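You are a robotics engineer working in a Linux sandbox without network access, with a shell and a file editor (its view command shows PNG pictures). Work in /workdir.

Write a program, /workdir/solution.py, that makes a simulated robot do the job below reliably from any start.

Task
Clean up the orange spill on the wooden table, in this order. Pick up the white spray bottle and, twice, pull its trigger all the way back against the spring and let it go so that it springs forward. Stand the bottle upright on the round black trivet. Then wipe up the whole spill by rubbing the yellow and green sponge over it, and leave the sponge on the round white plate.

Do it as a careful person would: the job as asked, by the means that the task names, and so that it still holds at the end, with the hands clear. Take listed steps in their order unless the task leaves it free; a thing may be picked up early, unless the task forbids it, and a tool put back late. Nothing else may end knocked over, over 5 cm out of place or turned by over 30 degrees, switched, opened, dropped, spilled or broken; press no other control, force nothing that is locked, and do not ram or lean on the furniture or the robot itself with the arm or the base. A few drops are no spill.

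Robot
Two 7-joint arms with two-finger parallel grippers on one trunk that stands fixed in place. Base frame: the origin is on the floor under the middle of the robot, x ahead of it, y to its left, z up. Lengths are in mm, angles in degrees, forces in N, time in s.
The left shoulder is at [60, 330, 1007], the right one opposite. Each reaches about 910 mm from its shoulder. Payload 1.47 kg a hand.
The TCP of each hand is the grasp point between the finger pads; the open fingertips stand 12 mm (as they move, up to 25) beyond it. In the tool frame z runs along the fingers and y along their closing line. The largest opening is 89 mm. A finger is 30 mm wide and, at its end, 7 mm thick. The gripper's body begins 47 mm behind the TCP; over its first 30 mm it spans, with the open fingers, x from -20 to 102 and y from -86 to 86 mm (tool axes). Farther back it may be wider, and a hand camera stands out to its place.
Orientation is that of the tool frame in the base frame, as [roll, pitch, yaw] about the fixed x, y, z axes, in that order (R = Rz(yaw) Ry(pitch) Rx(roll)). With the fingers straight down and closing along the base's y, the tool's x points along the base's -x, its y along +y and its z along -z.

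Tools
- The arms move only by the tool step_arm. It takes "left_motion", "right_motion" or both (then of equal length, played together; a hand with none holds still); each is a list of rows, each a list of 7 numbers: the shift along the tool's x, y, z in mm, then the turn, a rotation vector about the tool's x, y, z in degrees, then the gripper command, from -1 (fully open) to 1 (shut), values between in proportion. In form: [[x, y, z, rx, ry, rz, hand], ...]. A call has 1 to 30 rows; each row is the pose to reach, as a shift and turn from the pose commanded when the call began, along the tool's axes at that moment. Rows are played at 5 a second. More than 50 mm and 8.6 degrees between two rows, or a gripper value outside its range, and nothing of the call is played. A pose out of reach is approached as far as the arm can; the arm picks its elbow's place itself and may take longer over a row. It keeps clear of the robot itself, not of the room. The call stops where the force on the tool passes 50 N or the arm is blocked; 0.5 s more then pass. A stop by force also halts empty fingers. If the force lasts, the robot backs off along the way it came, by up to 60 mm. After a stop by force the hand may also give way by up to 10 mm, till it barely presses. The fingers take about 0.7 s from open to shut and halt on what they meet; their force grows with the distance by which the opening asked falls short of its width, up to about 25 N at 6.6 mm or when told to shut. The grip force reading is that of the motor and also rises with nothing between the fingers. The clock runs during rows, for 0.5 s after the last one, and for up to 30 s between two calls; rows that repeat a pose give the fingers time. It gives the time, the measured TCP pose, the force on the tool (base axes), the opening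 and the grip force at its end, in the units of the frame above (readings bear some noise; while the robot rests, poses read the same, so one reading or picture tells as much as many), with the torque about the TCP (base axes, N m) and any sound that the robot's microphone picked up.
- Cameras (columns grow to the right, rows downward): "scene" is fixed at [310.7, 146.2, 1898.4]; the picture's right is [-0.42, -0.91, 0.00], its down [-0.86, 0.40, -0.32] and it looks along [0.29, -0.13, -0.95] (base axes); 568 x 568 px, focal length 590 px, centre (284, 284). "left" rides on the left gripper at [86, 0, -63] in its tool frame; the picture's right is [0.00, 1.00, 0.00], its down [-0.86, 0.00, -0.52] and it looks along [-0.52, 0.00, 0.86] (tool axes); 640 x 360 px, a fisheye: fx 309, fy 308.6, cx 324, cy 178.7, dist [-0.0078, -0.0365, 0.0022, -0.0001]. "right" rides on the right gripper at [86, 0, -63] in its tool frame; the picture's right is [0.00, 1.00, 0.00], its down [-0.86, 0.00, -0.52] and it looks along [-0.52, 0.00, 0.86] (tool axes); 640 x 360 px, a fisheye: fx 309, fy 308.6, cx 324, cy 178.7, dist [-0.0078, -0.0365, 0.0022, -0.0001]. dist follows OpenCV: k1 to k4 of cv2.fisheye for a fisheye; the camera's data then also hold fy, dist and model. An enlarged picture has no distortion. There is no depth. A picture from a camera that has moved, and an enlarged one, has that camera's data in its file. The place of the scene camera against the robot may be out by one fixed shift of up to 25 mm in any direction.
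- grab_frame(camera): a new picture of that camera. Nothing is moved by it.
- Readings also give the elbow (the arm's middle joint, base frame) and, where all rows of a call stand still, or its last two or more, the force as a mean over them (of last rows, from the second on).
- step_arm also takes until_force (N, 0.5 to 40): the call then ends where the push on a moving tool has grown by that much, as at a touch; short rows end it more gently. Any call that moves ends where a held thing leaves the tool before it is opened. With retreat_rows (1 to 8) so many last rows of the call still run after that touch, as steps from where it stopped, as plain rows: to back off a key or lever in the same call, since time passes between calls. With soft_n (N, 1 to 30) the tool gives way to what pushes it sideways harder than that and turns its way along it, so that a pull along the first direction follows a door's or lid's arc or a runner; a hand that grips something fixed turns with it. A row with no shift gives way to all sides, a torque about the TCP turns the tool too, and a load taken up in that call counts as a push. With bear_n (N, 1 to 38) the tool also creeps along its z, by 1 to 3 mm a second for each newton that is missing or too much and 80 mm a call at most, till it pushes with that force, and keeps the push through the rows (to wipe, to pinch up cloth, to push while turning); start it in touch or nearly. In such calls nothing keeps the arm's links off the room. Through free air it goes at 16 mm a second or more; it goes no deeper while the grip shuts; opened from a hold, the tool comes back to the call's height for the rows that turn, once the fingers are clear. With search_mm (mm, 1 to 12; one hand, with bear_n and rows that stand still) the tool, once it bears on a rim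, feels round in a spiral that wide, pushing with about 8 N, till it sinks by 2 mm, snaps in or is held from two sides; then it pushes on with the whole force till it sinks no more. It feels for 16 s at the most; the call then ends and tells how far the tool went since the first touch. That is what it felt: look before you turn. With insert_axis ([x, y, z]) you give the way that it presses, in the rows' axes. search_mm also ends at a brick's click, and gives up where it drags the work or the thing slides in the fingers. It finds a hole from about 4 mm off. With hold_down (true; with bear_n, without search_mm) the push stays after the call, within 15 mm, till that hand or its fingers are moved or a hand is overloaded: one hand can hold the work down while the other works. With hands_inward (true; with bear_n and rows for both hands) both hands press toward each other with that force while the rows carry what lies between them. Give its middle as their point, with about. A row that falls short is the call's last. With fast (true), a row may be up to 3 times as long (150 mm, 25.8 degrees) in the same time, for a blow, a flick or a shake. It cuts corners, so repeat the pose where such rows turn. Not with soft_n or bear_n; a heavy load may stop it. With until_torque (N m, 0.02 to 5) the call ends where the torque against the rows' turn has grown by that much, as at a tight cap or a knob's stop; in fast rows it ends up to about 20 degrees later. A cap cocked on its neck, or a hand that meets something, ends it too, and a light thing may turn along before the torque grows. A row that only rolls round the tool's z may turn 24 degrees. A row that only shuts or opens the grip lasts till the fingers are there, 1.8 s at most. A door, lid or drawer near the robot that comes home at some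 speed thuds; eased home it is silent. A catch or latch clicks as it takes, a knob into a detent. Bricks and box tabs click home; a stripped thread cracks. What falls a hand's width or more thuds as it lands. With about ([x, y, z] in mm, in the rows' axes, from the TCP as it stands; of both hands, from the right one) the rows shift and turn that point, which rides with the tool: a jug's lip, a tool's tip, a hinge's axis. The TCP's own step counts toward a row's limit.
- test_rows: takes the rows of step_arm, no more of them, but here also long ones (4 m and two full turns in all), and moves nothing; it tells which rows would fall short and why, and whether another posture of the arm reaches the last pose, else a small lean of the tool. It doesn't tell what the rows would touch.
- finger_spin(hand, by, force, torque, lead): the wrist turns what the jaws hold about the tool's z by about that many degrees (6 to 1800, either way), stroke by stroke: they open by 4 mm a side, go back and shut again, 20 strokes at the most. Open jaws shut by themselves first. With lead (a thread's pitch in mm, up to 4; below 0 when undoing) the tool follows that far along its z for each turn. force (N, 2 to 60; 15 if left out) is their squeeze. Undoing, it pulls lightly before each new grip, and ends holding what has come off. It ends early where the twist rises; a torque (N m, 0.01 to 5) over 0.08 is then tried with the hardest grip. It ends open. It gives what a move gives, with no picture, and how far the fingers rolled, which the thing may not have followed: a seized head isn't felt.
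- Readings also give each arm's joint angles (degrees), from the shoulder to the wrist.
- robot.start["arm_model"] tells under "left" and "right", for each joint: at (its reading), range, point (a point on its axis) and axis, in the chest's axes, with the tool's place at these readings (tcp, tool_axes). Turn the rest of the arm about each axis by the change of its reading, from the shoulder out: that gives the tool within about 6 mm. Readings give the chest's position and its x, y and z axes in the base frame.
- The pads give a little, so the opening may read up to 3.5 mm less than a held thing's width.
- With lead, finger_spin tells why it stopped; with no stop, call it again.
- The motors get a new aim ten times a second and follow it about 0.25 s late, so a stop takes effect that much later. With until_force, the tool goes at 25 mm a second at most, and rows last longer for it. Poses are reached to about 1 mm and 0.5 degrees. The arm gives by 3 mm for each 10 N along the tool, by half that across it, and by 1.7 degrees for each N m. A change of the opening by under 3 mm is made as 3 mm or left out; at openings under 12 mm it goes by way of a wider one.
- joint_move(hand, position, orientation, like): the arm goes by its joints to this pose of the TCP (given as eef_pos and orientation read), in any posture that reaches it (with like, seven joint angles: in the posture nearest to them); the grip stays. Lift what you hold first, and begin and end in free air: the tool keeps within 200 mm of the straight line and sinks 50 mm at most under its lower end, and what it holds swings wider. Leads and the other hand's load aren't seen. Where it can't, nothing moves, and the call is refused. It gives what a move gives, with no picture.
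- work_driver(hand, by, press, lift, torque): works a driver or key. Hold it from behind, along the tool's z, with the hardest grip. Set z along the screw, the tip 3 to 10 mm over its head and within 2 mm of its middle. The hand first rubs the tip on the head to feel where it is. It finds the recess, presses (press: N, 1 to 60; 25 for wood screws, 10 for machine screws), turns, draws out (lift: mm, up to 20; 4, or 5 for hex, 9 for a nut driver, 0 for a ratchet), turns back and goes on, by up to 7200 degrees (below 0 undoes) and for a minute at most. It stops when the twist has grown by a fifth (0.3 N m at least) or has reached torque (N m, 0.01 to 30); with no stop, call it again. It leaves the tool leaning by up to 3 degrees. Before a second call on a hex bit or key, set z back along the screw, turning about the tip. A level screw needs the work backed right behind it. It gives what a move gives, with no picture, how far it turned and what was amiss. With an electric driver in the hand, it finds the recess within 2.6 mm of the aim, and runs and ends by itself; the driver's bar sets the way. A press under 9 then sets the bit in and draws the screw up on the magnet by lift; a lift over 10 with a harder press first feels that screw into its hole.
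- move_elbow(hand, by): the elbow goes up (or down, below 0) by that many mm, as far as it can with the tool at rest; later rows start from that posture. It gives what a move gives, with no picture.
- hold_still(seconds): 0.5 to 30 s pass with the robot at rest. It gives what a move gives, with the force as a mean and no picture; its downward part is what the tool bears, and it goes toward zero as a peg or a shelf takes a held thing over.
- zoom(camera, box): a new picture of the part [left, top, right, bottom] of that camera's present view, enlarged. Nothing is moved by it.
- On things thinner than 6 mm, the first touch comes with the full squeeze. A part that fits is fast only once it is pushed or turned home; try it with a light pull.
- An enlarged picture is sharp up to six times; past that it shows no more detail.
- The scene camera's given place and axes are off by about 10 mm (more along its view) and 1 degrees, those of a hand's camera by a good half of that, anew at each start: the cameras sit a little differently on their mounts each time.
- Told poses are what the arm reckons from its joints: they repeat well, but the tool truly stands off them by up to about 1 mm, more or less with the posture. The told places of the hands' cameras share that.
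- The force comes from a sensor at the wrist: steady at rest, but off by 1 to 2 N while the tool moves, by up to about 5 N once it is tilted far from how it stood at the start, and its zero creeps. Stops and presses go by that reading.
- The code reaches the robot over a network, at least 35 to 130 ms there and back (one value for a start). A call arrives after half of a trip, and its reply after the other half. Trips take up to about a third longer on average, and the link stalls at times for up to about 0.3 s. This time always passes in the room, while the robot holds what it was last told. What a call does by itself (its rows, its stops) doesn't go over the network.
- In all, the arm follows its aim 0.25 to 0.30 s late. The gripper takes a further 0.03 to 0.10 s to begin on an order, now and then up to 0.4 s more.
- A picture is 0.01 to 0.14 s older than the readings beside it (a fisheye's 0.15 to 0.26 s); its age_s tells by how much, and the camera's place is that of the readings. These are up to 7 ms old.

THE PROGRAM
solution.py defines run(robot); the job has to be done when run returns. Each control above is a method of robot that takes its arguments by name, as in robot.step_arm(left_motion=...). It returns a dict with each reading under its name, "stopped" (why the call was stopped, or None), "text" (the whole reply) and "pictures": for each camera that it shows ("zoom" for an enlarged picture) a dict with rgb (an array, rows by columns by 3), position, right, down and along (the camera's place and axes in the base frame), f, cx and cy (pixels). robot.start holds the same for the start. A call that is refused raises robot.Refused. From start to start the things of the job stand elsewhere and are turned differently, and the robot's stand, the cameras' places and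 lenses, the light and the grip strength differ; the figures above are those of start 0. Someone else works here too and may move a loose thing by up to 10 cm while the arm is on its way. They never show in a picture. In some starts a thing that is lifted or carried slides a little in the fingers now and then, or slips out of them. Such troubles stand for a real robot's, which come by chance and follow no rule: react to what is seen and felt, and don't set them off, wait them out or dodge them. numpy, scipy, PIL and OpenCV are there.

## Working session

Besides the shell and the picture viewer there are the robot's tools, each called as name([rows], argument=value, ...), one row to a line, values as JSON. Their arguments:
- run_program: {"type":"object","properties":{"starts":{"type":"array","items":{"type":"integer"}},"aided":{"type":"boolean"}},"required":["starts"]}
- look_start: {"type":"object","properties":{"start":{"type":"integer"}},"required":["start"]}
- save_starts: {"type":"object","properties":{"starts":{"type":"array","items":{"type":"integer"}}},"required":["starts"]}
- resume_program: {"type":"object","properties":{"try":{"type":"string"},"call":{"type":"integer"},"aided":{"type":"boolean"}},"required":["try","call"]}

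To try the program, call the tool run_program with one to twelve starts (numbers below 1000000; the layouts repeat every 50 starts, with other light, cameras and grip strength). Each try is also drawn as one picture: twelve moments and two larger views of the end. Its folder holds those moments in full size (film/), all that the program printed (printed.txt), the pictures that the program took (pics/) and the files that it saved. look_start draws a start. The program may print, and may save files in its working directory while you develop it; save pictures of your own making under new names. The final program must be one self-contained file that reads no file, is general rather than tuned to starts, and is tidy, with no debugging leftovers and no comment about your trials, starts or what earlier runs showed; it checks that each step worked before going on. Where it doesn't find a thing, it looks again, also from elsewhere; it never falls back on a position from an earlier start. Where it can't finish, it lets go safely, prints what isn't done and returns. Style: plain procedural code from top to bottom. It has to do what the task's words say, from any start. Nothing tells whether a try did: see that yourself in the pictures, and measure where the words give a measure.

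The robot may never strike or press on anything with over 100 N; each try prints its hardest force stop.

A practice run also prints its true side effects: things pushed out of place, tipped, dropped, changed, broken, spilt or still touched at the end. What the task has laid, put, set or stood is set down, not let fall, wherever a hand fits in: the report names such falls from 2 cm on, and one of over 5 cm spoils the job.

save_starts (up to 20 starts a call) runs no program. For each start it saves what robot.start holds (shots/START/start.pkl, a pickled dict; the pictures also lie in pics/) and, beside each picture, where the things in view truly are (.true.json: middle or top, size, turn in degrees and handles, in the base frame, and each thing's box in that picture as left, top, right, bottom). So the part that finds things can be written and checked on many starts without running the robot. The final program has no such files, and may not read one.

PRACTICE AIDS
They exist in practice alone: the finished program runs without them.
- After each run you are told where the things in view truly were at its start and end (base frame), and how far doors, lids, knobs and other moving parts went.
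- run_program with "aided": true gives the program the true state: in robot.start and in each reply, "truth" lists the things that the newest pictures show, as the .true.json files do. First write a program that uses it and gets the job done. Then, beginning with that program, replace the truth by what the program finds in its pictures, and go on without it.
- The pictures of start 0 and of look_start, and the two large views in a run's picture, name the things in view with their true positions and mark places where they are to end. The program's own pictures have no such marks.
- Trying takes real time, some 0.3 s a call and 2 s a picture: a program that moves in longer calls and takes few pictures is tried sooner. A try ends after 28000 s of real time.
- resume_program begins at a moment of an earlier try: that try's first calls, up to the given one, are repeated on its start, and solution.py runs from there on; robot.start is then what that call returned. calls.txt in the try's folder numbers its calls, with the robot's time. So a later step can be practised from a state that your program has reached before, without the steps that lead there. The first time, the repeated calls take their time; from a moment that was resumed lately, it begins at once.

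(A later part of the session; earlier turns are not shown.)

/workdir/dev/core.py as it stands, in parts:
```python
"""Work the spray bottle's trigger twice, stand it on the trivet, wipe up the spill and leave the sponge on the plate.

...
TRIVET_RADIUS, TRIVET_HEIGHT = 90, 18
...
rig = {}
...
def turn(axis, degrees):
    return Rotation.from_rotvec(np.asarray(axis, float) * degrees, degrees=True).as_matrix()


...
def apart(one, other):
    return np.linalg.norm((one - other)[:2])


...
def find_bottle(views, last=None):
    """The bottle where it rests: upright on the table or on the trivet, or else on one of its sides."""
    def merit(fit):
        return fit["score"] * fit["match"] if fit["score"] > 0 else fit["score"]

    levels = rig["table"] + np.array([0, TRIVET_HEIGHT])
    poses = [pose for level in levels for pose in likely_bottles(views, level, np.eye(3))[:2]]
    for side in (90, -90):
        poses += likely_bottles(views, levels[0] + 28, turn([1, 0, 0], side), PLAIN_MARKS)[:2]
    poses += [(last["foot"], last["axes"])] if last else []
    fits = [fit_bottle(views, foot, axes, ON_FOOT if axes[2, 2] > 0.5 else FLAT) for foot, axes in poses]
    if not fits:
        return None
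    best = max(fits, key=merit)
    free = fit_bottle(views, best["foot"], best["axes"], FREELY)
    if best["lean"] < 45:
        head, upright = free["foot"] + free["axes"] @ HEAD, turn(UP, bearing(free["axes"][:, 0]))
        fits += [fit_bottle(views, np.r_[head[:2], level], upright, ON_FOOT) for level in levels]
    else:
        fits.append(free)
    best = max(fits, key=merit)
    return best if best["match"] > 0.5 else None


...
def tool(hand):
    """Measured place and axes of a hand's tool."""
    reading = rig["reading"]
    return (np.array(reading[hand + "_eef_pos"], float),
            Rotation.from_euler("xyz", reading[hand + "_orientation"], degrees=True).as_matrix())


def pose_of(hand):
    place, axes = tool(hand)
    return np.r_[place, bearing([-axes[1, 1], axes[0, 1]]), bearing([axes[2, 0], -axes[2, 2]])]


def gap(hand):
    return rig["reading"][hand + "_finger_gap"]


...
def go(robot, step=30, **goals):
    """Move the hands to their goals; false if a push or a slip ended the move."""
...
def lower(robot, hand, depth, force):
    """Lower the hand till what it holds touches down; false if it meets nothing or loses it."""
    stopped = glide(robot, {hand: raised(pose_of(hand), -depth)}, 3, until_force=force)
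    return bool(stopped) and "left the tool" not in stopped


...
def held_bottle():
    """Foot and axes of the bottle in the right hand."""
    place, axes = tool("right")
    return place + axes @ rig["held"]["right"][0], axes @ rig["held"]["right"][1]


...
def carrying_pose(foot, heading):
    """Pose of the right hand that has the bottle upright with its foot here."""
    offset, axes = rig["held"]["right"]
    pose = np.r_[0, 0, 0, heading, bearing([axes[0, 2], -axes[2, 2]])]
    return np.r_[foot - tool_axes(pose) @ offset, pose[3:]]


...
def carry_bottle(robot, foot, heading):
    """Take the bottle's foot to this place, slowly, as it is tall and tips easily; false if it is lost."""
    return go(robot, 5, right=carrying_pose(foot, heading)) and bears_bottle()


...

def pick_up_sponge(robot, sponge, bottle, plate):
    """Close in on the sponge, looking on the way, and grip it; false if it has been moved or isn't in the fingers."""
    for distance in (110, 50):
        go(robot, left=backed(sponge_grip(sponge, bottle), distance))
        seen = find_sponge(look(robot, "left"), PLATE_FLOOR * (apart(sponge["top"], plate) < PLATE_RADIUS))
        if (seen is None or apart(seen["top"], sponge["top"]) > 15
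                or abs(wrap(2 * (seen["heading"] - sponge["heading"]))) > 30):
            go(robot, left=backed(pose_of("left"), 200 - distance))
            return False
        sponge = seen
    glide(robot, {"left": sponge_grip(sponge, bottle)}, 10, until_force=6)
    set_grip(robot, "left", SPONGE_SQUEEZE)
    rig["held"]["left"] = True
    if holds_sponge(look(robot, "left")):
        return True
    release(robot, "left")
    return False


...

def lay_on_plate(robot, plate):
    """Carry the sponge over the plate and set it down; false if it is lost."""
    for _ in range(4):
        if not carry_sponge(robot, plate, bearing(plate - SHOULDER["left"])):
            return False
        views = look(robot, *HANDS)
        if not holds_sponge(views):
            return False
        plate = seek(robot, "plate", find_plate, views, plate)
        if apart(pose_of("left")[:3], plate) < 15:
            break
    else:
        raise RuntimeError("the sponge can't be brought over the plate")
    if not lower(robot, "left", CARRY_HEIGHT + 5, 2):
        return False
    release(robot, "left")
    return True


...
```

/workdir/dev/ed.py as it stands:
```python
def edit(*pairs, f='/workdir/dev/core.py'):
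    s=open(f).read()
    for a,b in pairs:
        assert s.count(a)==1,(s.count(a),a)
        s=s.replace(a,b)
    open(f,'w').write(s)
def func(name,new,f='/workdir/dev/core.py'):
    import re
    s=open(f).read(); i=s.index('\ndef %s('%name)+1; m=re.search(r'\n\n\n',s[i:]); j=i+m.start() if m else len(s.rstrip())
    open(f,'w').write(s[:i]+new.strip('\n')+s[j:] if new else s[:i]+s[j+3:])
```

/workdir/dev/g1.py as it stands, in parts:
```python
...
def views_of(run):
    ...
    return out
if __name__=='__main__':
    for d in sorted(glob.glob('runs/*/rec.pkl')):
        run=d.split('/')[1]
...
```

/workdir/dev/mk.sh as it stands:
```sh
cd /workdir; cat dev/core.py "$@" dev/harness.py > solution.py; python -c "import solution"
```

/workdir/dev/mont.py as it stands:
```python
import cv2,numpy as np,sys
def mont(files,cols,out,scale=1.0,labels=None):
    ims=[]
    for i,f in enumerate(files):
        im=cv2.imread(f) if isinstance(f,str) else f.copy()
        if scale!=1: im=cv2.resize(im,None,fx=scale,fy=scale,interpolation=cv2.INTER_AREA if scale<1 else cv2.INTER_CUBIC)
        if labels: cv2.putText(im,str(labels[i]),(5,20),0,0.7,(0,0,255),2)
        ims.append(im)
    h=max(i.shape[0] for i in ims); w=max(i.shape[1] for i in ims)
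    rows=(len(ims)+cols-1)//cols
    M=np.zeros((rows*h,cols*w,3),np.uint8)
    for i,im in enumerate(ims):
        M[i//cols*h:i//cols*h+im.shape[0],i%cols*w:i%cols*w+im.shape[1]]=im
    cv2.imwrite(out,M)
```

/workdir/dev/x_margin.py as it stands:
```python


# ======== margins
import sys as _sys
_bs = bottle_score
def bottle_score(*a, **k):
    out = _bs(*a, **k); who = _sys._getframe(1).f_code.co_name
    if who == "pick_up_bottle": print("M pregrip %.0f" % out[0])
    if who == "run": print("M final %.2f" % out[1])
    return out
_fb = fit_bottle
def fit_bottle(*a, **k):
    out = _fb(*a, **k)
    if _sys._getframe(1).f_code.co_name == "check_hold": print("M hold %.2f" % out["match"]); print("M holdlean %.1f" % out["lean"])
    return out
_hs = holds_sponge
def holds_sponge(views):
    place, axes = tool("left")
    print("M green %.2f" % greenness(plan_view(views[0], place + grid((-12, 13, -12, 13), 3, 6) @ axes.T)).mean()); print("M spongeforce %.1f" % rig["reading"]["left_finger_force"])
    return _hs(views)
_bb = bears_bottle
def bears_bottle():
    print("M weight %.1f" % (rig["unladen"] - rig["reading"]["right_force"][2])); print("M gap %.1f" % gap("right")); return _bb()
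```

```bash
cd /workdir && grep -E '^ *\.[0-9]+ t[0-9]+ . r|M weight' runs/033_start71/log.txt | sed -E 's/j\[[^]]*\]//' | cut -c1-90 | sed -n 9,44p; echo; grep -E 'find_bottle|^> pick_up_b' runs/033_start80/log.txt | cut -c1-150 | head -12; for f in runs/03[23]_*/log.txt; do echo -n "$(grep 'M weight' $f | awk '$3>1{print $3}' | sort -n | sed -n '1p;$p' | tr '\n' '-') "; done
```

```text
   .26 t42 s r [503, -255, 1158, 86, 45]  F[-0.4, -0.6, -2.4] gap 88.9/0.1  
   .30 t46 s r [505, -219, 1121, 86, 45]  F[-0.4, -0.4, -2.1] gap 88.9/0.1  
   .34 t49 s r [505, -219, 1121, 86, 45]  F[-0.4, 0.9, -1.9] gap 24.2/22.1  
   .35 t51 s r [506, -219, 1162, 86, 45]  F[0.2, -0.4, -10.3] gap 24.2/21.5  
M weight 8.2
   .36 t57 s r [506, -219, 1161, 39, 45]  F[0.9, 0.9, -8.1] gap 24.2/22.2  
   .37 t62 s r [505, -219, 1163, 4, 45]  F[2.3, 1.1, -6.5] gap 24.2/22.2  
M weight 4.4
   .61 t92 s r [506, -219, 1174, 4, 45]  F[2.4, 1.0, -6.9] gap 24.2/22.1  
   .62 t98 s r [586, -326, 1175, 10, 48]  F[2.0, 0.8, -6.6] gap 24.2/21.8  
M weight 4.5
M weight 5.0
   .67 t109 s r [658, -445, 1178, 0, 47]  F[2.1, 1.0, -6.7] gap 24.2/21.4  
   .68 t110 s r [663, -454, 1178, -2, 47]  F[2.2, 1.1, -6.2] gap 24.2/22.1  
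M weight 4.1
M weight 4.2
   .74 t114 s r [662, -453, 1178, -2, 47]  F[1.8, 1.5, -6.5] gap 24.2/21.6  
    .75 t117 s r [662, -454, 1156, -2, 47]  F[2.8, 1.2, -3.7] gap 24.2/21.8 STOP stopped i
   .76 t118 s r [662, -454, 1156, -2, 47]  F[2.1, 1.4, 1.3] gap 88.9/0.0  
   .77 t121 s r [586, -451, 1235, -2, 47]  F[2.1, 1.2, 1.5] gap 88.9/0.0  
   .82 t127 s r [593, -454, 1212, -2, 45]  F[2.4, 0.9, 2.1] gap 88.9/0.1  
   .86 t131 s r [628, -455, 1175, -1, 45]  F[2.1, 1.4, 1.9] gap 88.9/0.1  
   .90 t134 s r [664, -456, 1140, -2, 45]  F[2.3, 1.4, 2.0] gap 88.9/0.1  
   .94 t138 s r [664, -456, 1140, -2, 45]  F[2.1, 1.6, 1.7] gap 24.2/21.6  
   .95 t140 s r [664, -456, 1163, -2, 45]  F[2.4, 1.0, -6.6] gap 24.2/21.7  
M weight 8.3
   .96 t141 s r [664, -455, 1162, -2, 45]  F[2.3, 1.0, -6.0] gap 24.2/22.2  
M weight 7.7
M weight 8.1
   .101 t146 s r [659, -454, 1161, -2, 44]  F[2.2, 1.0, -6.6] gap 24.2/22.2  
    .102 t149 s r [659, -454, 1141, -1, 44]  F[2.8, 1.4, -4.2] gap 24.2/22.0 STOP stopped 
   .103 t150 s r [660, -454, 1141, -2, 44]  F[2.6, 1.1, 1.8] gap 88.9/0.1  
   .104 t152 s r [580, -451, 1217, -2, 44]  F[2.3, 1.0, 1.3] gap 88.9/0.0  
  .108 t158 s r [440, -260, 1249, 35, 28]  F[2.1, 0.0, -0.6] gap 88.9/0.0  
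  .151 t223 s r [440, -260, 1250, 35, 28]  F[2.0, 0.7, 0.0] gap 88.9/0.0  

< find_bottle bottle(foot [ 671.  -227.2  861.6] yaw -65 lean 0.0 m 0.82 s 5438)  truth [672.0, -229.0, 995.0] -65.0 0 
> pick_up_bottle call 21
 < find_bottle bottle(foot [ 659.  -219.   879.6] yaw -60 lean 0.0 m 0.72 s 995)  truth [672.0, -229.0, 995.0] -65.0 0 
< find_bottle bottle(foot [ 658.9 -218.9  879.6] yaw -60 lean 0.0 m 0.71 s 941)  truth [672.0, -229.0, 995.0] -65.0 0 
> pick_up_bottle call 30
 < find_bottle bottle(foot [ 669.  -226.   861.6] yaw -65 lean 0.0 m 0.64 s 902)  truth [672.0, -229.0, 995.0] -65.0 0 
< find_bottle bottle(foot [ 668.9 -226.3  861.6] yaw -65 lean 0.0 m 0.60 s 823)  truth [672.0, -229.0, 995.0] -65.0 0 
> pick_up_bottle call 39
 < find_bottle bottle(foot [ 665.2 -227.6  861.6] yaw -61 lean 0.0 m 0.72 s 1017)  truth [672.0, -229.0, 995.0] -65.0 0 
 < find_bottle bottle(foot [ 668.7 -226.4  861.6] yaw -65 lean 0.0 m 0.79 s 1781)  truth [672.0, -229.0, 995.0] -65.0 0 
< find_bottle bottle(foot [ 687.2 -431.1  879.6] yaw 1 lean 0.0 m 0.73 s 1251)  truth [692.0, -430.0, 1013.0] 1.0 0 
7.3-8.0- 7.8-9.4- 7.4-8.4- 4.7-8.8- 7.5-8.1- 7.9-8.2- 7.4-8.3- 7.8-8.5- 6.4-8.0- 7.9-8.8- 7.9-8.9- 8.3-9.3- 7.6-8.5- 7.7-8.1- 4.1-8.3- 7.7-8.1- 7.3-7.9- 7.1-7.8- 7.6-8.3- 8.0-8.1- 
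```

```bash
cd /workdir && python - <<'E'
import sys; sys.path.insert(0,'dev')
from ed import edit, func
edit(('''def bears_bottle():
    return 15 < gap("right") < 36 and rig["reading"]["right_force"][2] < rig["unladen"] - 4
''','''def grips_bottle():
    return 15 < gap("right") < 36


def bears_bottle():
    """Whether the bottle hangs in the fingers; a quarter of its weight will do, as the force's zero shifts in a turn."""
    return grips_bottle() and rig["reading"]["right_force"][2] < rig["unladen"] - 2
'''),
('''    if bottle["match"] < 0.4 or not 15 < gap("right") < 36:''','''    if bottle["match"] < 0.4 or not grips_bottle():'''),
('''        go(robot, 10, right=carrying_pose(foot, pose_of("right")[3]))
        lower(robot, "right", foot[2] - rig["table"] + 10, 4)
''','''        carry_bottle(robot, foot, pose_of("right")[3])
    if grips_bottle():
        lower(robot, "right", max(held_bottle()[0][2] - rig["table"], 0) + 10, 4)
'''),
('''    def merit(fit):
        return fit["score"] * fit["match"] if fit["score"] > 0 else fit["score"]
''','''    def merit(fit):
        on_trivet = rig["trivet"] is not None and apart(fit["foot"], rig["trivet"]) < TRIVET_RADIUS + 40
        if fit["lean"] < 45 and fit["foot"][2] > rig["table"] + 1 and not on_trivet:
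            return -np.inf
        return fit["score"] * fit["match"] if fit["score"] > 0 else fit["score"]
'''))
E
cat > dev/g4.py <<'E'
import sys,pickle,glob,numpy as np,re,inspect
sys.path.insert(0,'dev')
import core as C, rec
from g1 import views_of
from multiprocessing import Pool
exec(inspect.getsource(C.find_bottle).replace('return best if best["match"] > 0.5 else None','return best'),C.__dict__)
def job(run):
    out=[]; V=views_of(run)
    tv=[t for t in (rec.tr(v,'trivet') for v,_ in V) if t][0]; C.rig['trivet']=np.array(tv['centre'])+[0,0,9]
    n=0
    for k,(v,view) in enumerate(V):
        t=rec.tr(v,'spray bottle')
        if v['tag']=='pick_up_bottle' and v['name']=='right' and t and t.get('tilt',0)<5:
            foot=np.array(t['centre'])-[0,0,135]; C.rig['reading']=v['r']
            d=np.linalg.norm(C.tool('right')[0]-foot-C.GRIP_POINT)
            if d<80: continue
            last={'foot':np.r_[foot[:2]+2,C.rig['table']+foot[2]-860],'axes':C.turn(C.UP,t['yaw']+181)}
            b=C.find_bottle([V[k-1][1],view],last)
            out.append(('true',run,b['match'],b['score'],np.linalg.norm(b['foot']-foot),b['lean']))
        elif not t and n<3 and v['tag'] in('survey','pick_up_sponge','lay_on_plate','wipe'):
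            b=C.find_bottle([view]); n+=1
            if b: out.append(('false',run,b['match'],b['score'],0,b['lean']))
    return out
if __name__=='__main__':
    runs=[d.split('/')[1] for d in sorted(glob.glob('runs/*/rec.pkl')) if int(d.split('/')[1][:3]) in (14,15,16,19,32,33)]
    R=sum(Pool(2).map(job,runs),[]); pickle.dump(R,open('/tmp/g4.pkl','wb'))
    f=lambda r:'%s m%.2f s%.0f e%.0f l%.0f'%(r[1][4:],*r[2:])
    T=[r for r in R if r[0]=='true']; F=[r for r in R if r[0]=='false']
    print(len(T),'true, lowest match:',[f(r) for r in sorted(T,key=lambda r:r[2])[:5]])
    print('lowest score:',[f(r) for r in sorted(T,key=lambda r:r[3])[:3]])
    print('largest error:',[f(r) for r in sorted(T,key=lambda r:-r[4])[:5]])
    print(len(F),'false, highest match:',[f(r) for r in sorted(F,key=lambda r:-r[2])[:8]])
E
time python dev/g4.py
```

```text
77 true, lowest match: ['start80 m0.64 s899 e5 l0', 'start160 m0.71 s1088 e5 l0', 'start80 m0.72 s1016 e7 l0', 'start155 m0.73 s1341 e3 l0', 'start81 m0.73 s1083 e5 l0']
lowest score: ['start80 m0.64 s899 e5 l0', 'start80 m0.72 s1016 e7 l0', 'start80 m0.73 s1032 e7 l0']
largest error: ['start80 m0.72 s1016 e7 l0', 'start80 m0.73 s1032 e7 l0', 'start205 m0.76 s1578 e6 l0', 'start165 m0.83 s1755 e6 l0', 'start153 m0.80 s1662 e6 l0']
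0 false, highest match: []
real	1m13.000s
user	2m14.866s
sys	0m1.106s
```

```bash
cd /workdir && sh dev/mk.sh dev/x_margin.py
```

```text
(no output)
```

run_program(starts=[71,80,82,84,85,86,87,88,89,90,91,93], aided=true)

```text
start 71: the program ran to its end; ended at 227 s after 152 calls; force stops 0; side effects: none; picture: runs/034_start71/film.png
truly, at the start (base frame, mm): spray bottle middle [504.0, -222.0, 995.0], turned 86.0 degrees; spray bottle trigger middle [501.0, -258.0, 1085.0], turned to -0.0 degrees (shut 0.0, open 20.0); trivet middle [657.0, -453.0, 869.0], turned -89.0 degrees; sponge middle [505.0, 31.0, 876.0]; side plate middle [594.0, 279.0, 870.0], turned -117.0 degrees
truly, at the end (base frame, mm): spray bottle middle [663.0, -453.0, 1013.0], turned -2.0 degrees; spray bottle trigger middle [626.0, -452.0, 1103.0], turned to -0.0 degrees (shut 0.0, open 20.0); trivet middle [657.0, -453.0, 869.0], turned -89.0 degrees; sponge middle [593.0, 281.0, 882.0]; side plate middle [594.0, 279.0, 870.0], turned -117.0 degrees
truly, parts that move: spray bottle trigger turns from 0 (shut) to 20 (open) degrees: -0 at the start, -0 to 20 on the way, -0 at the end; hot plate dial turns from 0 (shut) to -240 (open) degrees: -0 at the start, -0 to -0 on the way, -0 at the end
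Done: two pulls, bottle on the trivet, spill wiped up, sponge on the plate.

start 80: the program ran to its end; ended at 189 s after 122 calls; force stops 0; side effects: none; picture: runs/034_start80/film.png
truly, at the start (base frame, mm): spray bottle middle [672.0, -229.0, 995.0], turned 115.0 degrees; spray bottle trigger middle [687.0, -263.0, 1085.0], turned to -0.0 degrees (shut 0.0, open 20.0); trivet middle [682.0, -428.0, 869.0], turned -5.0 degrees; sponge middle [549.0, -31.0, 876.0]; side plate middle [600.0, 301.0, 870.0], turned -24.0 degrees
truly, at the end (base frame, mm): spray bottle middle [688.0, -433.0, 1013.0], turned -180.0 degrees; spray bottle trigger middle [725.0, -433.0, 1103.0], turned to -0.0 degrees (shut 0.0, open 20.0); trivet middle [682.0, -428.0, 869.0], turned -5.0 degrees; sponge middle [599.0, 301.0, 882.0]; side plate middle [600.0, 301.0, 870.0], turned -24.0 degrees
truly, parts that move: spray bottle trigger turns from 0 (shut) to 20 (open) degrees: -0 at the start, -0 to 20 on the way, -0 at the end; hot plate dial turns from 0 (shut) to -240 (open) degrees: -0 at the start, -0 to -0 on the way, -0 at the end
Done: two pulls, bottle on the trivet, spill wiped up, sponge on the plate.

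start 82: the program ran to its end; ended at 175 s after 121 calls; force stops 0; side effects: none; picture: runs/034_start82/film.png
truly, at the start (base frame, mm): spray bottle middle [604.0, -10.0, 995.0], turned 13.0 degrees; trivet middle [520.0, -234.0, 869.0], turned 120.0 degrees; sponge middle [463.0, 136.0, 876.0]; side plate middle [593.0, 379.0, 870.0], turned -64.0 degrees; teaspoon middle [725.0, -530.0, 867.0], turned -86.0 degrees
truly, at the end (base frame, mm): spray bottle middle [521.0, -234.0, 1013.0], turned 22.0 degrees; spray bottle trigger middle [487.0, -247.0, 1103.0], turned to -0.0 degrees (shut 0.0, open 20.0); trivet middle [520.0, -234.0, 869.0], turned 120.0 degrees; sponge middle [592.0, 378.0, 882.0]; side plate middle [593.0, 379.0, 870.0], turned -64.0 degrees
truly, parts that move: spray bottle trigger turns from 0 (shut) to 20 (open) degrees: -0 at the start, -0 to 20 on the way, -0 at the end; hot plate dial turns from 0 (shut) to -240 (open) degrees: -0 at the start, -0 to -0 on the way, -0 at the end
Done: two pulls, bottle on the trivet, spill wiped up, sponge on the plate.

start 84: the program ran to its end; ended at 182 s after 122 calls; force stops 0; side effects: none; picture: runs/034_start84/film.png
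truly, at the start (base frame, mm): spray bottle middle [622.0, -84.0, 995.0], turned -36.0 degrees; spray bottle trigger middle [592.0, -62.0, 1085.0], turned to -0.0 degrees (shut 0.0, open 20.0); trivet middle [598.0, -393.0, 869.0], turned -54.0 degrees; sponge middle [557.0, 109.0, 876.0]; side plate middle [640.0, 364.0, 870.0], turned 20.0 degrees
truly, at the end (base frame, mm): spray bottle middle [602.0, -393.0, 1013.0], turned 3.0 degrees; spray bottle trigger middle [565.0, -395.0, 1103.0], turned to -0.0 degrees (shut 0.0, open 20.0); trivet middle [598.0, -393.0, 869.0], turned -54.0 degrees; sponge middle [636.0, 362.0, 882.0]; side plate middle [640.0, 364.0, 870.0], turned 20.0 degrees
truly, parts that move: spray bottle trigger turns from 0 (shut) to 20 (open) degrees: -0 at the start, -0 to 20 on the way, -0 at the end; hot plate dial turns from 0 (shut) to -240 (open) degrees: -0 at the start, -0 to -0 on the way, -0 at the end
Done: two pulls, bottle on the trivet, spill wiped up, sponge on the plate.

start 85: the program ran to its end; ended at 189 s after 123 calls; force stops 0; side effects: none; picture: runs/034_start85/film.png
truly, at the start (base frame, mm): spray bottle middle [544.0, -171.0, 995.0], turned -165.0 degrees; spray bottle trigger middle [580.0, -162.0, 1085.0], turned to -0.0 degrees (shut 0.0, open 20.0); trivet middle [593.0, -482.0, 869.0], turned -34.0 degrees; sponge middle [519.0, -16.0, 876.0]; side plate middle [704.0, 171.0, 870.0], turned 84.0 degrees
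truly, at the end (base frame, mm): spray bottle middle [601.0, -487.0, 1013.0], turned 174.0 degrees; spray bottle trigger middle [638.0, -491.0, 1103.0], turned to -0.0 degrees (shut 0.0, open 20.0); trivet middle [593.0, -482.0, 869.0], turned -34.0 degrees; sponge middle [701.0, 168.0, 882.0]; side plate middle [704.0, 171.0, 870.0], turned 84.0 degrees
truly, parts that move: spray bottle trigger turns from 0 (shut) to 20 (open) degrees: -0 at the start, -0 to 20 on the way, -0 at the end; hot plate dial turns from 0 (shut) to -240 (open) degrees: -0 at the start, -0 to -0 on the way, -0 at the end
Done: two pulls, bottle on the trivet, spill wiped up, sponge on the plate.

start 86: the program ran to its end; ended at 176 s after 121 calls; force stops 0; side effects: none; picture: runs/034_start86/film.png
truly, at the start (base frame, mm): spray bottle middle [625.0, -129.0, 995.0], turned -5.0 degrees; spray bottle trigger middle [589.0, -126.0, 1085.0], turned to -0.0 degrees (shut 0.0, open 20.0); trivet middle [668.0, -359.0, 869.0], turned -104.0 degrees; sponge middle [556.0, -5.0, 876.0]; side plate middle [623.0, 286.0, 870.0], turned 173.0 degrees
truly, at the end (base frame, mm): spray bottle middle [666.0, -359.0, 1013.0], turned 7.0 degrees; spray bottle trigger middle [630.0, -363.0, 1103.0], turned to -0.0 degrees (shut 0.0, open 20.0); trivet middle [668.0, -359.0, 869.0], turned -104.0 degrees; sponge middle [623.0, 285.0, 882.0]; side plate middle [623.0, 286.0, 870.0], turned 173.0 degrees
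truly, parts that move: spray bottle trigger turns from 0 (shut) to 20 (open) degrees: -0 at the start, -0 to 20 on the way, -0 at the end; hot plate dial turns from 0 (shut) to -240 (open) degrees: -0 at the start, -0 to -0 on the way, -0 at the end
Done: two pulls, bottle on the trivet, spill wiped up, sponge on the plate.

start 87: the program ran to its end; ended at 184 s after 122 calls; force stops 0; side effects: none; picture: runs/034_start87/film.png
truly, at the start (base frame, mm): spray bottle middle [562.0, -157.0, 995.0], turned 130.0 degrees; spray bottle trigger middle [585.0, -185.0, 1085.0], turned to -0.0 degrees (shut 0.0, open 20.0); trivet middle [581.0, -422.0, 869.0], turned 172.0 degrees; sponge middle [491.0, 113.0, 876.0]; side plate middle [757.0, 293.0, 870.0], turned -12.0 degrees
truly, at the end (base frame, mm): spray bottle middle [591.0, -426.0, 1013.0], turned 179.0 degrees; spray bottle trigger middle [627.0, -426.0, 1103.0], turned to -0.0 degrees (shut 0.0, open 20.0); trivet middle [581.0, -422.0, 869.0], turned 172.0 degrees; sponge middle [759.0, 293.0, 882.0]; side plate middle [757.0, 293.0, 870.0], turned -12.0 degrees
truly, parts that move: spray bottle trigger turns from 0 (shut) to 20 (open) degrees: -0 at the start, -0 to 20 on the way, -0 at the end; hot plate dial turns from 0 (shut) to -240 (open) degrees: -0 at the start, -0 to -0 on the way, -0 at the end
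Done: two pulls, bottle on the trivet, spill wiped up, sponge on the plate.

start 88: the program ran to its end; ended at 169 s after 122 calls; force stops 0; side effects: none; picture: runs/034_start88/film.png
truly, at the start (base frame, mm): spray bottle middle [529.0, -39.0, 995.0], turned -6.0 degrees; spray bottle trigger middle [492.0, -35.0, 1085.0], turned to -0.0 degrees (shut 0.0, open 20.0); trivet middle [572.0, -328.0, 869.0], turned 118.0 degrees; sponge middle [520.0, 58.0, 876.0]; side plate middle [608.0, 295.0, 870.0], turned 113.0 degrees
truly, at the end (base frame, mm): spray bottle middle [574.0, -327.0, 1013.0], turned 10.0 degrees; spray bottle trigger middle [538.0, -334.0, 1103.0], turned to -0.0 degrees (shut 0.0, open 20.0); trivet middle [572.0, -328.0, 869.0], turned 118.0 degrees; sponge middle [607.0, 294.0, 882.0]; side plate middle [608.0, 295.0, 870.0], turned 113.0 degrees
truly, parts that move: spray bottle trigger turns from 0 (shut) to 20 (open) degrees: -0 at the start, -0 to 20 on the way, -0 at the end; hot plate dial turns from 0 (shut) to -240 (open) degrees: -0 at the start, -0 to -0 on the way, -0 at the end
Done: two pulls, bottle on the trivet, spill wiped up, sponge on the plate.

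start 89: the program ran to its end; ended at 176 s after 121 calls; force stops 0; side effects: none; picture: runs/034_start89/film.png
truly, at the start (base frame, mm): spray bottle middle [454.0, -85.0, 995.0], turned -151.0 degrees; spray bottle trigger middle [486.0, -67.0, 1085.0], turned to -0.0 degrees (shut 0.0, open 20.0); trivet middle [515.0, -287.0, 869.0], turned 68.0 degrees; sponge middle [484.0, 120.0, 876.0]; side plate middle [568.0, 336.0, 870.0], turned 11.0 degrees
truly, at the end (base frame, mm): spray bottle middle [519.0, -288.0, 1013.0], turned -166.0 degrees; spray bottle trigger middle [554.0, -279.0, 1103.0], turned to -0.0 degrees (shut 0.0, open 20.0); trivet middle [515.0, -287.0, 869.0], turned 68.0 degrees; sponge middle [572.0, 334.0, 882.0]; side plate middle [568.0, 336.0, 870.0], turned 11.0 degrees
truly, parts that move: spray bottle trigger turns from 0 (shut) to 20 (open) degrees: -0 at the start, -0 to 20 on the way, -0 at the end; hot plate dial turns from 0 (shut) to -240 (open) degrees: -0 at the start, -0 to -0 on the way, -0 at the end
Done: two pulls, bottle on the trivet, spill wiped up, sponge on the plate.

start 90: the program ran to its end; ended at 191 s after 123 calls; force stops 0; side effects: none; picture: runs/034_start90/film.png
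truly, at the start (base frame, mm): spray bottle middle [621.0, -197.0, 995.0], turned -59.0 degrees; spray bottle trigger middle [602.0, -166.0, 1085.0], turned to -0.0 degrees (shut 0.0, open 20.0); trivet middle [547.0, -447.0, 869.0], turned -129.0 degrees; sponge middle [495.0, -21.0, 876.0]; side plate middle [626.0, 274.0, 870.0], turned -71.0 degrees
truly, at the end (base frame, mm): spray bottle middle [547.0, -447.0, 1013.0], turned -3.0 degrees; spray bottle trigger middle [510.0, -445.0, 1103.0], turned to -0.0 degrees (shut 0.0, open 20.0); trivet middle [547.0, -447.0, 869.0], turned -129.0 degrees; sponge middle [627.0, 274.0, 882.0]; side plate middle [626.0, 274.0, 870.0], turned -71.0 degrees
truly, parts that move: spray bottle trigger turns from 0 (shut) to 20 (open) degrees: -0 at the start, -0 to 20 on the way, -0 at the end; hot plate dial turns from 0 (shut) to -240 (open) degrees: -0 at the start, -0 to -0 on the way, -0 at the end
Done: two pulls, bottle on the trivet, spill wiped up, sponge on the plate.

start 91: the program ran to its end; ended at 172 s after 121 calls; force stops 0; side effects: none; picture: runs/034_start91/film.png
truly, at the start (base frame, mm): spray bottle middle [643.0, -46.0, 995.0], turned 70.0 degrees; spray bottle trigger middle [631.0, -81.0, 1085.0], turned to -0.0 degrees (shut 0.0, open 20.0); trivet middle [534.0, -257.0, 869.0], turned 24.0 degrees; sponge middle [472.0, 34.0, 876.0]; side plate middle [688.0, 284.0, 870.0], turned -106.0 degrees
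truly, at the end (base frame, mm): spray bottle middle [536.0, -258.0, 1013.0], turned 18.0 degrees; spray bottle trigger middle [501.0, -269.0, 1103.0], turned to -0.0 degrees (shut 0.0, open 20.0); trivet middle [534.0, -257.0, 869.0], turned 24.0 degrees; sponge middle [688.0, 283.0, 882.0]; side plate middle [688.0, 284.0, 870.0], turned -106.0 degrees
truly, parts that move: spray bottle trigger turns from 0 (shut) to 20 (open) degrees: -0 at the start, -0 to 20 on the way, -0 at the end; hot plate dial turns from 0 (shut) to -240 (open) degrees: -0 at the start, -0 to -0 on the way, -0 at the end
Done: two pulls, bottle on the trivet, spill wiped up, sponge on the plate.

start 93: the program ran to its end; ended at 170 s after 121 calls; force stops 0; side effects: none; picture: runs/034_start93/film.png
truly, at the start (base frame, mm): spray bottle middle [505.0, -100.0, 995.0], turned 7.0 degrees; spray bottle trigger middle [469.0, -105.0, 1085.0], turned to -0.0 degrees (shut 0.0, open 20.0); trivet middle [535.0, -310.0, 869.0], turned -152.0 degrees; sponge middle [530.0, 65.0, 876.0]; side plate middle [625.0, 311.0, 870.0], turned -110.0 degrees
truly, at the end (base frame, mm): spray bottle middle [535.0, -309.0, 1013.0], turned 13.0 degrees; spray bottle trigger middle [499.0, -317.0, 1103.0], turned to -0.0 degrees (shut 0.0, open 20.0); trivet middle [535.0, -310.0, 869.0], turned -152.0 degrees; sponge middle [626.0, 310.0, 882.0]; side plate middle [625.0, 311.0, 870.0], turned -110.0 degrees
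truly, parts that move: spray bottle trigger turns from 0 (shut) to 20 (open) degrees: -0 at the start, -0 to 20 on the way, -0 at the end; hot plate dial turns from 0 (shut) to -240 (open) degrees: -0 at the start, -0 to -0 on the way, -0 at the end
Done: two pulls, bottle on the trivet, spill wiped up, sponge on the plate.
```

```bash
cd /workdir && python dev/marg.py 034 | cut -c1-110; cp dev/core.py solution.py; awk 'length>120' solution.py; python -m pyflakes solution.py 2>&1 | head; grep -nE 'open\(|truth|start[0-9]|print\(' solution.py; diff dev/core_v3.py solution.py | grep -c '^[<>]'; cat dev/ends.py
```

```text
spill         n  12 low 0.52@85 0.53@88 0.53@91 0.54@84  med 0.55  high 0.56@87 0.56@89
find_bottle   n  51 low 0.72@80 0.74@87 0.75@87 0.76@80  med 0.82  high 0.91@86 0.91@90
find_trivet   n  49 low 0.38@91 0.41@86 0.41@87 0.41@93  med 0.44  high 0.49@80 0.51@87
pregrip       n  13 low 1222@71 1331@93 1336@71 1381@88  med 1451  high 3035@80 3474@89
weight        n  76 low 4@71 4.5@71 4.6@71 7.1@80  med 7.7  high 8.4@85 8.5@90
gap           n  76 low 23.9@80 23.9@80 23.9@80 23.9@80  med 24  high 24.2@88 24.2@88
hold          n 109 low 0.68@91 0.71@80 0.71@93 0.72@90  med 0.88  high 0.95@87 0.96@87
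holdlean      n 109 low 0.1@80 0.1@82 0.1@82 0.1@82  med 0.6  high 2.1@93 2.5@88
pulled_angle  n  24 low 18@71 18@71 18@80 18@82  med 18  high 18@93 20@80
pulled_gap    n  24 low 52.4@93 52.4@93 52.6@71 52.6@71  med 52.8  high 52.9@85 53.1@84
free_angle    n  24 low -4@71 -4@71 -4@82 -4@82  med -2  high 0@87 0@89
find_sponge   n  48 low 0.88@91 0.89@80 0.89@82 0.89@84  med 0.97  high 0.99@89 0.99@93
find_plate    n  36 low 0.58@71 0.59@84 0.6@82 0.6@88  med 0.68  high 0.71@90 0.72@85
green         n  36 low 0.99@86 1@71 1@71 1@71  med 1  high 1@93 1@93
spongeforce   n  36 low 5@84 5.3@87 5.4@80 5.4@84  med 6.1  high 7.9@87 8@88
shown         n  12 low 1@71 1@80 1@82 1@84  med 1  high 1@91 1@93
final         n  12 low 0.58@90 0.65@80 0.65@87 0.65@93  med 0.71  high 0.77@89 0.78@71
    """Whether the bottle hangs in the fingers; a quarter of its weight will do, as the force's zero shifts in a turn."""
python3.13: No module named pyflakes
984:        print("The hands can't be cleared:", trouble)
1004:        print("Done: two pulls, bottle on the trivet, spill wiped up, sponge on the plate.")
1009:        print(f"Stopped because {trouble}. Not done: " + "; ".join(step for step, ok in steps.items() if not ok))
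28
import sys,glob,cv2; sys.path.insert(0,'/workdir/dev')
from mont import mont
ims=[];labs=[]
for d in sorted(glob.glob('runs/%s_*'%sys.argv[1]),key=lambda p:int(p.split('start')[-1])):
    f=sorted(glob.glob(d+'/film/[01]*.png'))
    for p in (f[0],f[-1]):
        im=cv2.imread(p); w=im.shape[1]; h=im.shape[0]; ims.append(cv2.resize(im[:,(w-h)//2:(w+h)//2],(320,320),interpolation=cv2.INTER_AREA)); labs.append(d.split('start')[-1])
mont(ims,6,'/tmp/m.png',1.0,labs)
```

```bash
cd /workdir && python - <<'E'
import sys; sys.path.insert(0,'dev')
from ed import edit
edit(('''Whether the bottle hangs in the fingers; a quarter of its weight will do, as the force's zero shifts in a turn.''','''Whether the bottle hangs in the fingers; part of its weight will do, as the force's zero shifts in a turn.'''))
E
cp dev/core.py solution.py && python -c "import solution" && md5sum solution.py && awk 'length>120' solution.py | wc -l
```

```text
c621a3e02f62cee8330bdd0af09cf603  solution.py
0
```

run_program(starts=[44,45,46,47,48,49,5142,7316,9021,12030,25803,40110])

```text
start 44: the program ran to its end; ended at 180 s after 120 calls; force stops 0; side effects: none; picture: runs/035_start44/film.png
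truly, at the start (base frame, mm): spray bottle middle [587.0, -162.0, 995.0], turned 3.0 degrees; spray bottle trigger middle [551.0, -164.0, 1085.0], turned to -0.0 degrees (shut 0.0, open 20.0); trivet middle [558.0, -409.0, 869.0], turned 140.0 degrees; sponge middle [465.0, 93.0, 876.0]; side plate middle [663.0, 289.0, 870.0], turned -92.0 degrees
truly, at the end (base frame, mm): spray bottle middle [559.0, -411.0, 1013.0], turned 0.0 degrees; spray bottle trigger middle [522.0, -411.0, 1103.0], turned to -0.0 degrees (shut 0.0, open 20.0); trivet middle [558.0, -409.0, 869.0], turned 140.0 degrees; sponge middle [662.0, 285.0, 882.0]; side plate middle [663.0, 289.0, 870.0], turned -92.0 degrees
truly, parts that move: spray bottle trigger turns from 0 (shut) to 20 (open) degrees: -0 at the start, -0 to 20 on the way, -0 at the end; hot plate dial turns from 0 (shut) to -240 (open) degrees: -0 at the start, -0 to -0 on the way, -0 at the end
Done: two pulls, bottle on the trivet, spill wiped up, sponge on the plate.

start 45: the program ran to its end; ended at 182 s after 121 calls; force stops 0; side effects: none; picture: runs/035_start45/film.png
truly, at the start (base frame, mm): spray bottle middle [565.0, -199.0, 995.0], turned -36.0 degrees; spray bottle trigger middle [535.0, -177.0, 1085.0], turned to -0.0 degrees (shut 0.0, open 20.0); trivet middle [517.0, -401.0, 869.0], turned 93.0 degrees; sponge middle [495.0, 55.0, 876.0]; side plate middle [581.0, 276.0, 870.0], turned 126.0 degrees
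truly, at the end (base frame, mm): spray bottle middle [519.0, -403.0, 1013.0], turned 1.0 degrees; spray bottle trigger middle [482.0, -404.0, 1103.0], turned to -0.0 degrees (shut 0.0, open 20.0); trivet middle [517.0, -401.0, 869.0], turned 93.0 degrees; sponge middle [582.0, 275.0, 882.0]; side plate middle [581.0, 276.0, 870.0], turned 126.0 degrees
truly, parts that move: spray bottle trigger turns from 0 (shut) to 20 (open) degrees: -0 at the start, -0 to 20 on the way, -0 at the end; hot plate dial turns from 0 (shut) to -240 (open) degrees: -0 at the start, -0 to -0 on the way, -0 at the end
Done: two pulls, bottle on the trivet, spill wiped up, sponge on the plate.

start 46: the program ran to its end; ended at 178 s after 122 calls; force stops 0; side effects: none; picture: runs/035_start46/film.png
truly, at the start (base frame, mm): spray bottle middle [710.0, -168.0, 995.0], turned -86.0 degrees; spray bottle trigger middle [707.0, -131.0, 1085.0], turned to -0.0 degrees (shut 0.0, open 20.0); trivet middle [554.0, -419.0, 869.0], turned -89.0 degrees; sponge middle [520.0, 119.0, 876.0]; side plate middle [748.0, 224.0, 870.0], turned 25.0 degrees
truly, at the end (base frame, mm): spray bottle middle [567.0, -419.0, 1013.0], turned 179.0 degrees; spray bottle trigger middle [603.0, -419.0, 1103.0], turned to -0.0 degrees (shut 0.0, open 20.0); trivet middle [554.0, -419.0, 869.0], turned -89.0 degrees; sponge middle [747.0, 227.0, 882.0]; side plate middle [748.0, 224.0, 870.0], turned 25.0 degrees
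truly, parts that move: spray bottle trigger turns from 0 (shut) to 20 (open) degrees: -0 at the start, -0 to 20 on the way, -0 at the end; hot plate dial turns from 0 (shut) to -240 (open) degrees: -0 at the start, -0 to -0 on the way, -0 at the end
Done: two pulls, bottle on the trivet, spill wiped up, sponge on the plate.

start 47: the program ran to its end; ended at 172 s after 122 calls; force stops 0; side effects: none; picture: runs/035_start47/film.png
truly, at the start (base frame, mm): spray bottle middle [614.0, -71.0, 995.0], turned -141.0 degrees; spray bottle trigger middle [642.0, -47.0, 1085.0], turned to -0.0 degrees (shut 0.0, open 20.0); trivet middle [623.0, -378.0, 869.0], turned -102.0 degrees; sponge middle [506.0, 225.0, 876.0]; side plate middle [728.0, 298.0, 870.0], turned 145.0 degrees
truly, at the end (base frame, mm): spray bottle middle [629.0, -377.0, 1013.0], turned -175.0 degrees; spray bottle trigger middle [665.0, -374.0, 1103.0], turned to -0.0 degrees (shut 0.0, open 20.0); trivet middle [623.0, -378.0, 869.0], turned -102.0 degrees; sponge middle [727.0, 298.0, 882.0]; side plate middle [728.0, 298.0, 870.0], turned 145.0 degrees
truly, parts that move: spray bottle trigger turns from 0 (shut) to 20 (open) degrees: -0 at the start, -0 to 20 on the way, -0 at the end; hot plate dial turns from 0 (shut) to -240 (open) degrees: -0 at the start, -0 to -0 on the way, -0 at the end
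Done: two pulls, bottle on the trivet, spill wiped up, sponge on the plate.

start 48: the program ran to its end; ended at 195 s after 122 calls; force stops 0; side effects: none; picture: runs/035_start48/film.png
truly, at the start (base frame, mm): spray bottle middle [622.0, -259.0, 995.0], turned -65.0 degrees; spray bottle trigger middle [606.0, -226.0, 1085.0], turned to -0.0 degrees (shut 0.0, open 20.0); trivet middle [596.0, -475.0, 869.0], turned 142.0 degrees; sponge middle [491.0, 20.0, 876.0]; side plate middle [522.0, 309.0, 870.0], turned -17.0 degrees
truly, at the end (base frame, mm): spray bottle middle [600.0, -474.0, 1013.0], turned -5.0 degrees; spray bottle trigger middle [563.0, -471.0, 1103.0], turned to -0.0 degrees (shut 0.0, open 20.0); trivet middle [596.0, -475.0, 869.0], turned 142.0 degrees; sponge middle [518.0, 308.0, 882.0]; side plate middle [522.0, 309.0, 870.0], turned -17.0 degrees
truly, parts that move: spray bottle trigger turns from 0 (shut) to 20 (open) degrees: -0 at the start, -0 to 20 on the way, -0 at the end; hot plate dial turns from 0 (shut) to -240 (open) degrees: -0 at the start, -0 to -0 on the way, -0 at the end
Done: two pulls, bottle on the trivet, spill wiped up, sponge on the plate.

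start 49: the program ran to its end; ended at 202 s after 142 calls; force stops 0; side effects: none; picture: runs/035_start49/film.png
truly, at the start (base frame, mm): spray bottle middle [584.0, -73.0, 995.0], turned 139.0 degrees; spray bottle trigger middle [612.0, -97.0, 1085.0], turned to -0.0 degrees (shut 0.0, open 20.0); trivet middle [586.0, -304.0, 869.0], turned -173.0 degrees; sponge middle [487.0, 41.0, 876.0]; side plate middle [611.0, 263.0, 870.0], turned -55.0 degrees
truly, at the end (base frame, mm): spray bottle middle [596.0, -306.0, 1013.0], turned -167.0 degrees; spray bottle trigger middle [632.0, -298.0, 1103.0], turned to -0.0 degrees (shut 0.0, open 20.0); trivet middle [586.0, -304.0, 869.0], turned -173.0 degrees; sponge middle [607.0, 262.0, 882.0]; side plate middle [611.0, 263.0, 870.0], turned -55.0 degrees
truly, parts that move: spray bottle trigger turns from 0 (shut) to 20 (open) degrees: -0 at the start, -0 to 20 on the way, -0 at the end; hot plate dial turns from 0 (shut) to -240 (open) degrees: -0 at the start, -0 to -0 on the way, -0 at the end
Done: two pulls, bottle on the trivet, spill wiped up, sponge on the plate.

start 5142: the program ran to its end; ended at 185 s after 122 calls; force stops 0; side effects: none; picture: runs/035_start5142/film.png
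truly, at the start (base frame, mm): spray bottle middle [534.0, -63.0, 995.0], turned 107.0 degrees; spray bottle trigger middle [545.0, -98.0, 1085.0], turned to -0.0 degrees (shut 0.0, open 20.0); trivet middle [559.0, -379.0, 869.0], turned -179.0 degrees; sponge middle [517.0, 84.0, 876.0]; side plate middle [649.0, 273.0, 870.0], turned -83.0 degrees
truly, at the end (base frame, mm): spray bottle middle [559.0, -379.0, 1013.0], turned 4.0 degrees; spray bottle trigger middle [523.0, -382.0, 1103.0], turned to -0.0 degrees (shut 0.0, open 20.0); trivet middle [559.0, -379.0, 869.0], turned -179.0 degrees; sponge middle [649.0, 271.0, 882.0]; side plate middle [649.0, 273.0, 870.0], turned -83.0 degrees
truly, parts that move: spray bottle trigger turns from 0 (shut) to 20 (open) degrees: -0 at the start, -0 to 20 on the way, -0 at the end; hot plate dial turns from 0 (shut) to -240 (open) degrees: -0 at the start, -0 to -0 on the way, -0 at the end
Done: two pulls, bottle on the trivet, spill wiped up, sponge on the plate.

start 7316: the program ran to its end; ended at 180 s after 121 calls; force stops 0; side effects: none; picture: runs/035_start7316/film.png
truly, at the start (base frame, mm): spray bottle middle [650.0, -75.0, 995.0], turned 23.0 degrees; spray bottle trigger middle [616.0, -89.0, 1085.0], turned to -0.0 degrees (shut 0.0, open 20.0); trivet middle [591.0, -342.0, 869.0], turned -145.0 degrees; sponge middle [540.0, 91.0, 876.0]; side plate middle [635.0, 303.0, 870.0], turned -124.0 degrees
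truly, at the end (base frame, mm): spray bottle middle [592.0, -341.0, 1013.0], turned 9.0 degrees; spray bottle trigger middle [556.0, -347.0, 1103.0], turned to -0.0 degrees (shut 0.0, open 20.0); trivet middle [591.0, -342.0, 869.0], turned -145.0 degrees; sponge middle [635.0, 303.0, 882.0]; side plate middle [635.0, 303.0, 870.0], turned -124.0 degrees
truly, parts that move: spray bottle trigger turns from 0 (shut) to 20 (open) degrees: -0 at the start, -0 to 20 on the way, -0 at the end; hot plate dial turns from 0 (shut) to -240 (open) degrees: -0 at the start, -0 to -0 on the way, -0 at the end
Done: two pulls, bottle on the trivet, spill wiped up, sponge on the plate.

start 9021: the program ran to its end; ended at 194 s after 122 calls; force stops 0; side effects: none; picture: runs/035_start9021/film.png
truly, at the start (base frame, mm): spray bottle middle [504.0, -222.0, 995.0], turned 86.0 degrees; spray bottle trigger middle [501.0, -258.0, 1085.0], turned to -0.0 degrees (shut 0.0, open 20.0); trivet middle [657.0, -453.0, 869.0], turned -89.0 degrees; sponge middle [505.0, 31.0, 876.0]; side plate middle [594.0, 279.0, 870.0], turned -117.0 degrees
truly, at the end (base frame, mm): spray bottle middle [659.0, -451.0, 1013.0], turned -1.0 degrees; spray bottle trigger middle [622.0, -450.0, 1103.0], turned to -0.0 degrees (shut 0.0, open 20.0); trivet middle [657.0, -453.0, 869.0], turned -89.0 degrees; sponge middle [590.0, 278.0, 882.0]; side plate middle [594.0, 279.0, 870.0], turned -117.0 degrees
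truly, parts that move: spray bottle trigger turns from 0 (shut) to 20 (open) degrees: -0 at the start, -0 to 20 on the way, -0 at the end; hot plate dial turns from 0 (shut) to -240 (open) degrees: -0 at the start, -0 to -0 on the way, -0 at the end
Done: two pulls, bottle on the trivet, spill wiped up, sponge on the plate.

start 12030: the program ran to its end; ended at 184 s after 122 calls; force stops 0; side effects: none; picture: runs/035_start12030/film.png
truly, at the start (base frame, mm): spray bottle middle [672.0, -229.0, 995.0], turned 115.0 degrees; spray bottle trigger middle [687.0, -263.0, 1085.0], turned to -0.0 degrees (shut 0.0, open 20.0); trivet middle [682.0, -428.0, 869.0], turned -5.0 degrees; sponge middle [549.0, -31.0, 876.0]; side plate middle [600.0, 301.0, 870.0], turned -24.0 degrees
truly, at the end (base frame, mm): spray bottle middle [689.0, -430.0, 1013.0], turned -179.0 degrees; spray bottle trigger middle [725.0, -429.0, 1103.0], turned to -0.0 degrees (shut 0.0, open 20.0); trivet middle [682.0, -428.0, 869.0], turned -5.0 degrees; sponge middle [601.0, 300.0, 882.0]; side plate middle [600.0, 301.0, 870.0], turned -24.0 degrees
truly, parts that move: spray bottle trigger turns from 0 (shut) to 20 (open) degrees: -0 at the start, -0 to 20 on the way, -0 at the end; hot plate dial turns from 0 (shut) to -240 (open) degrees: -0 at the start, -0 to -0 on the way, -0 at the end
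Done: two pulls, bottle on the trivet, spill wiped up, sponge on the plate.

start 25803: the program ran to its end; ended at 177 s after 122 calls; force stops 0; side effects: none; picture: runs/035_start25803/film.png
truly, at the start (base frame, mm): spray bottle middle [502.0, -54.0, 995.0], turned 173.0 degrees; spray bottle trigger middle [539.0, -59.0, 1085.0], turned to -0.0 degrees (shut 0.0, open 20.0); trivet middle [580.0, -384.0, 869.0], turned 81.0 degrees; sponge middle [456.0, 225.0, 876.0]; side plate middle [658.0, 360.0, 870.0], turned 111.0 degrees
truly, at the end (base frame, mm): spray bottle middle [588.0, -386.0, 1013.0], turned -176.0 degrees; spray bottle trigger middle [625.0, -383.0, 1103.0], turned to -0.0 degrees (shut 0.0, open 20.0); trivet middle [580.0, -384.0, 869.0], turned 80.0 degrees; sponge middle [656.0, 360.0, 882.0]; side plate middle [658.0, 360.0, 870.0], turned 111.0 degrees
truly, parts that move: spray bottle trigger turns from 0 (shut) to 20 (open) degrees: -0 at the start, -0 to 20 on the way, -0 at the end; hot plate dial turns from 0 (shut) to -240 (open) degrees: -0 at the start, -0 to -0 on the way, -0 at the end
Done: two pulls, bottle on the trivet, spill wiped up, sponge on the plate.

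start 40110: the program ran to its end; ended at 178 s after 120 calls; force stops 0; side effects: none; picture: runs/035_start40110/film.png
truly, at the start (base frame, mm): spray bottle middle [494.0, -163.0, 995.0], turned 142.0 degrees; spray bottle trigger middle [523.0, -185.0, 1085.0], turned to -0.0 degrees (shut 0.0, open 20.0); trivet middle [473.0, -431.0, 869.0], turned -80.0 degrees; sponge middle [465.0, -53.0, 876.0]; side plate middle [573.0, 223.0, 870.0], turned 66.0 degrees
truly, at the end (base frame, mm): spray bottle middle [482.0, -436.0, 1013.0], turned 175.0 degrees; spray bottle trigger middle [519.0, -439.0, 1103.0], turned to -0.0 degrees (shut 0.0, open 20.0); trivet middle [473.0, -431.0, 869.0], turned -80.0 degrees; sponge middle [571.0, 223.0, 882.0]; side plate middle [573.0, 223.0, 870.0], turned 66.0 degrees
truly, parts that move: spray bottle trigger turns from 0 (shut) to 20 (open) degrees: -0 at the start, -0 to 20 on the way, -0 at the end; hot plate dial turns from 0 (shut) to -240 (open) degrees: -0 at the start, -0 to -0 on the way, -0 at the end
Done: two pulls, bottle on the trivet, spill wiped up, sponge on the plate.
```

```bash
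cd /workdir && python dev/ends.py 035 && sed -n 21,82p runs/035_start49/calls.txt | awk '{printf "%s:%s ", $1, substr($4,1,4)}'; echo; ls runs/035_start49/pics | grep png | tr '\n' ' ' | sed 's/.png//g'; md5sum solution.py runs/035_start49/solution.py
```

```text
21:step 22:step 23:hold 24:grab 25:grab 26:step 27:hold 28:grab 29:grab 30:step 31:hold 32:grab 33:grab 34:step 35:step 36:hold 37:step 38:step 39:hold 40:grab 41:grab 42:step 43:step 44:hold 45:grab 46:grab 47:step 48:hold 49:grab 50:grab 51:step 52:hold 53:grab 54:grab 55:step 56:step 57:step 58:step 59:step 60:hold 61:grab 62:step 63:hold 64:grab 65:step 66:hold 67:grab 68:step 69:hold 70:grab 71:step 72:hold 73:grab 74:step 75:hold 76:grab 77:step 78:hold 79:grab 80:step 81:step 82:step 
000_left 000_right 000_scene 009_left 010_right 014_left 015_right 018_left 019_right 023_left 024_right 029_left 030_right 034_left 035_right 039_left 040_right 049_left 050_right 054_left 055_right 059_left 060_right 064_left 065_right 074_left 077_left 081_left 084_left 088_left 091_left 095_left 103_left 104_right 110_left 111_right 118_left 119_right 123_left 124_right 128_left 132_left 137_left 149_left 150_right 154_left 155_right 161_left 162_right 166_left 167_right c621a3e02f62cee8330bdd0af09cf603  solution.py
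c621a3e02f62cee8330bdd0af09cf603  runs/035_start49/solution.py
```

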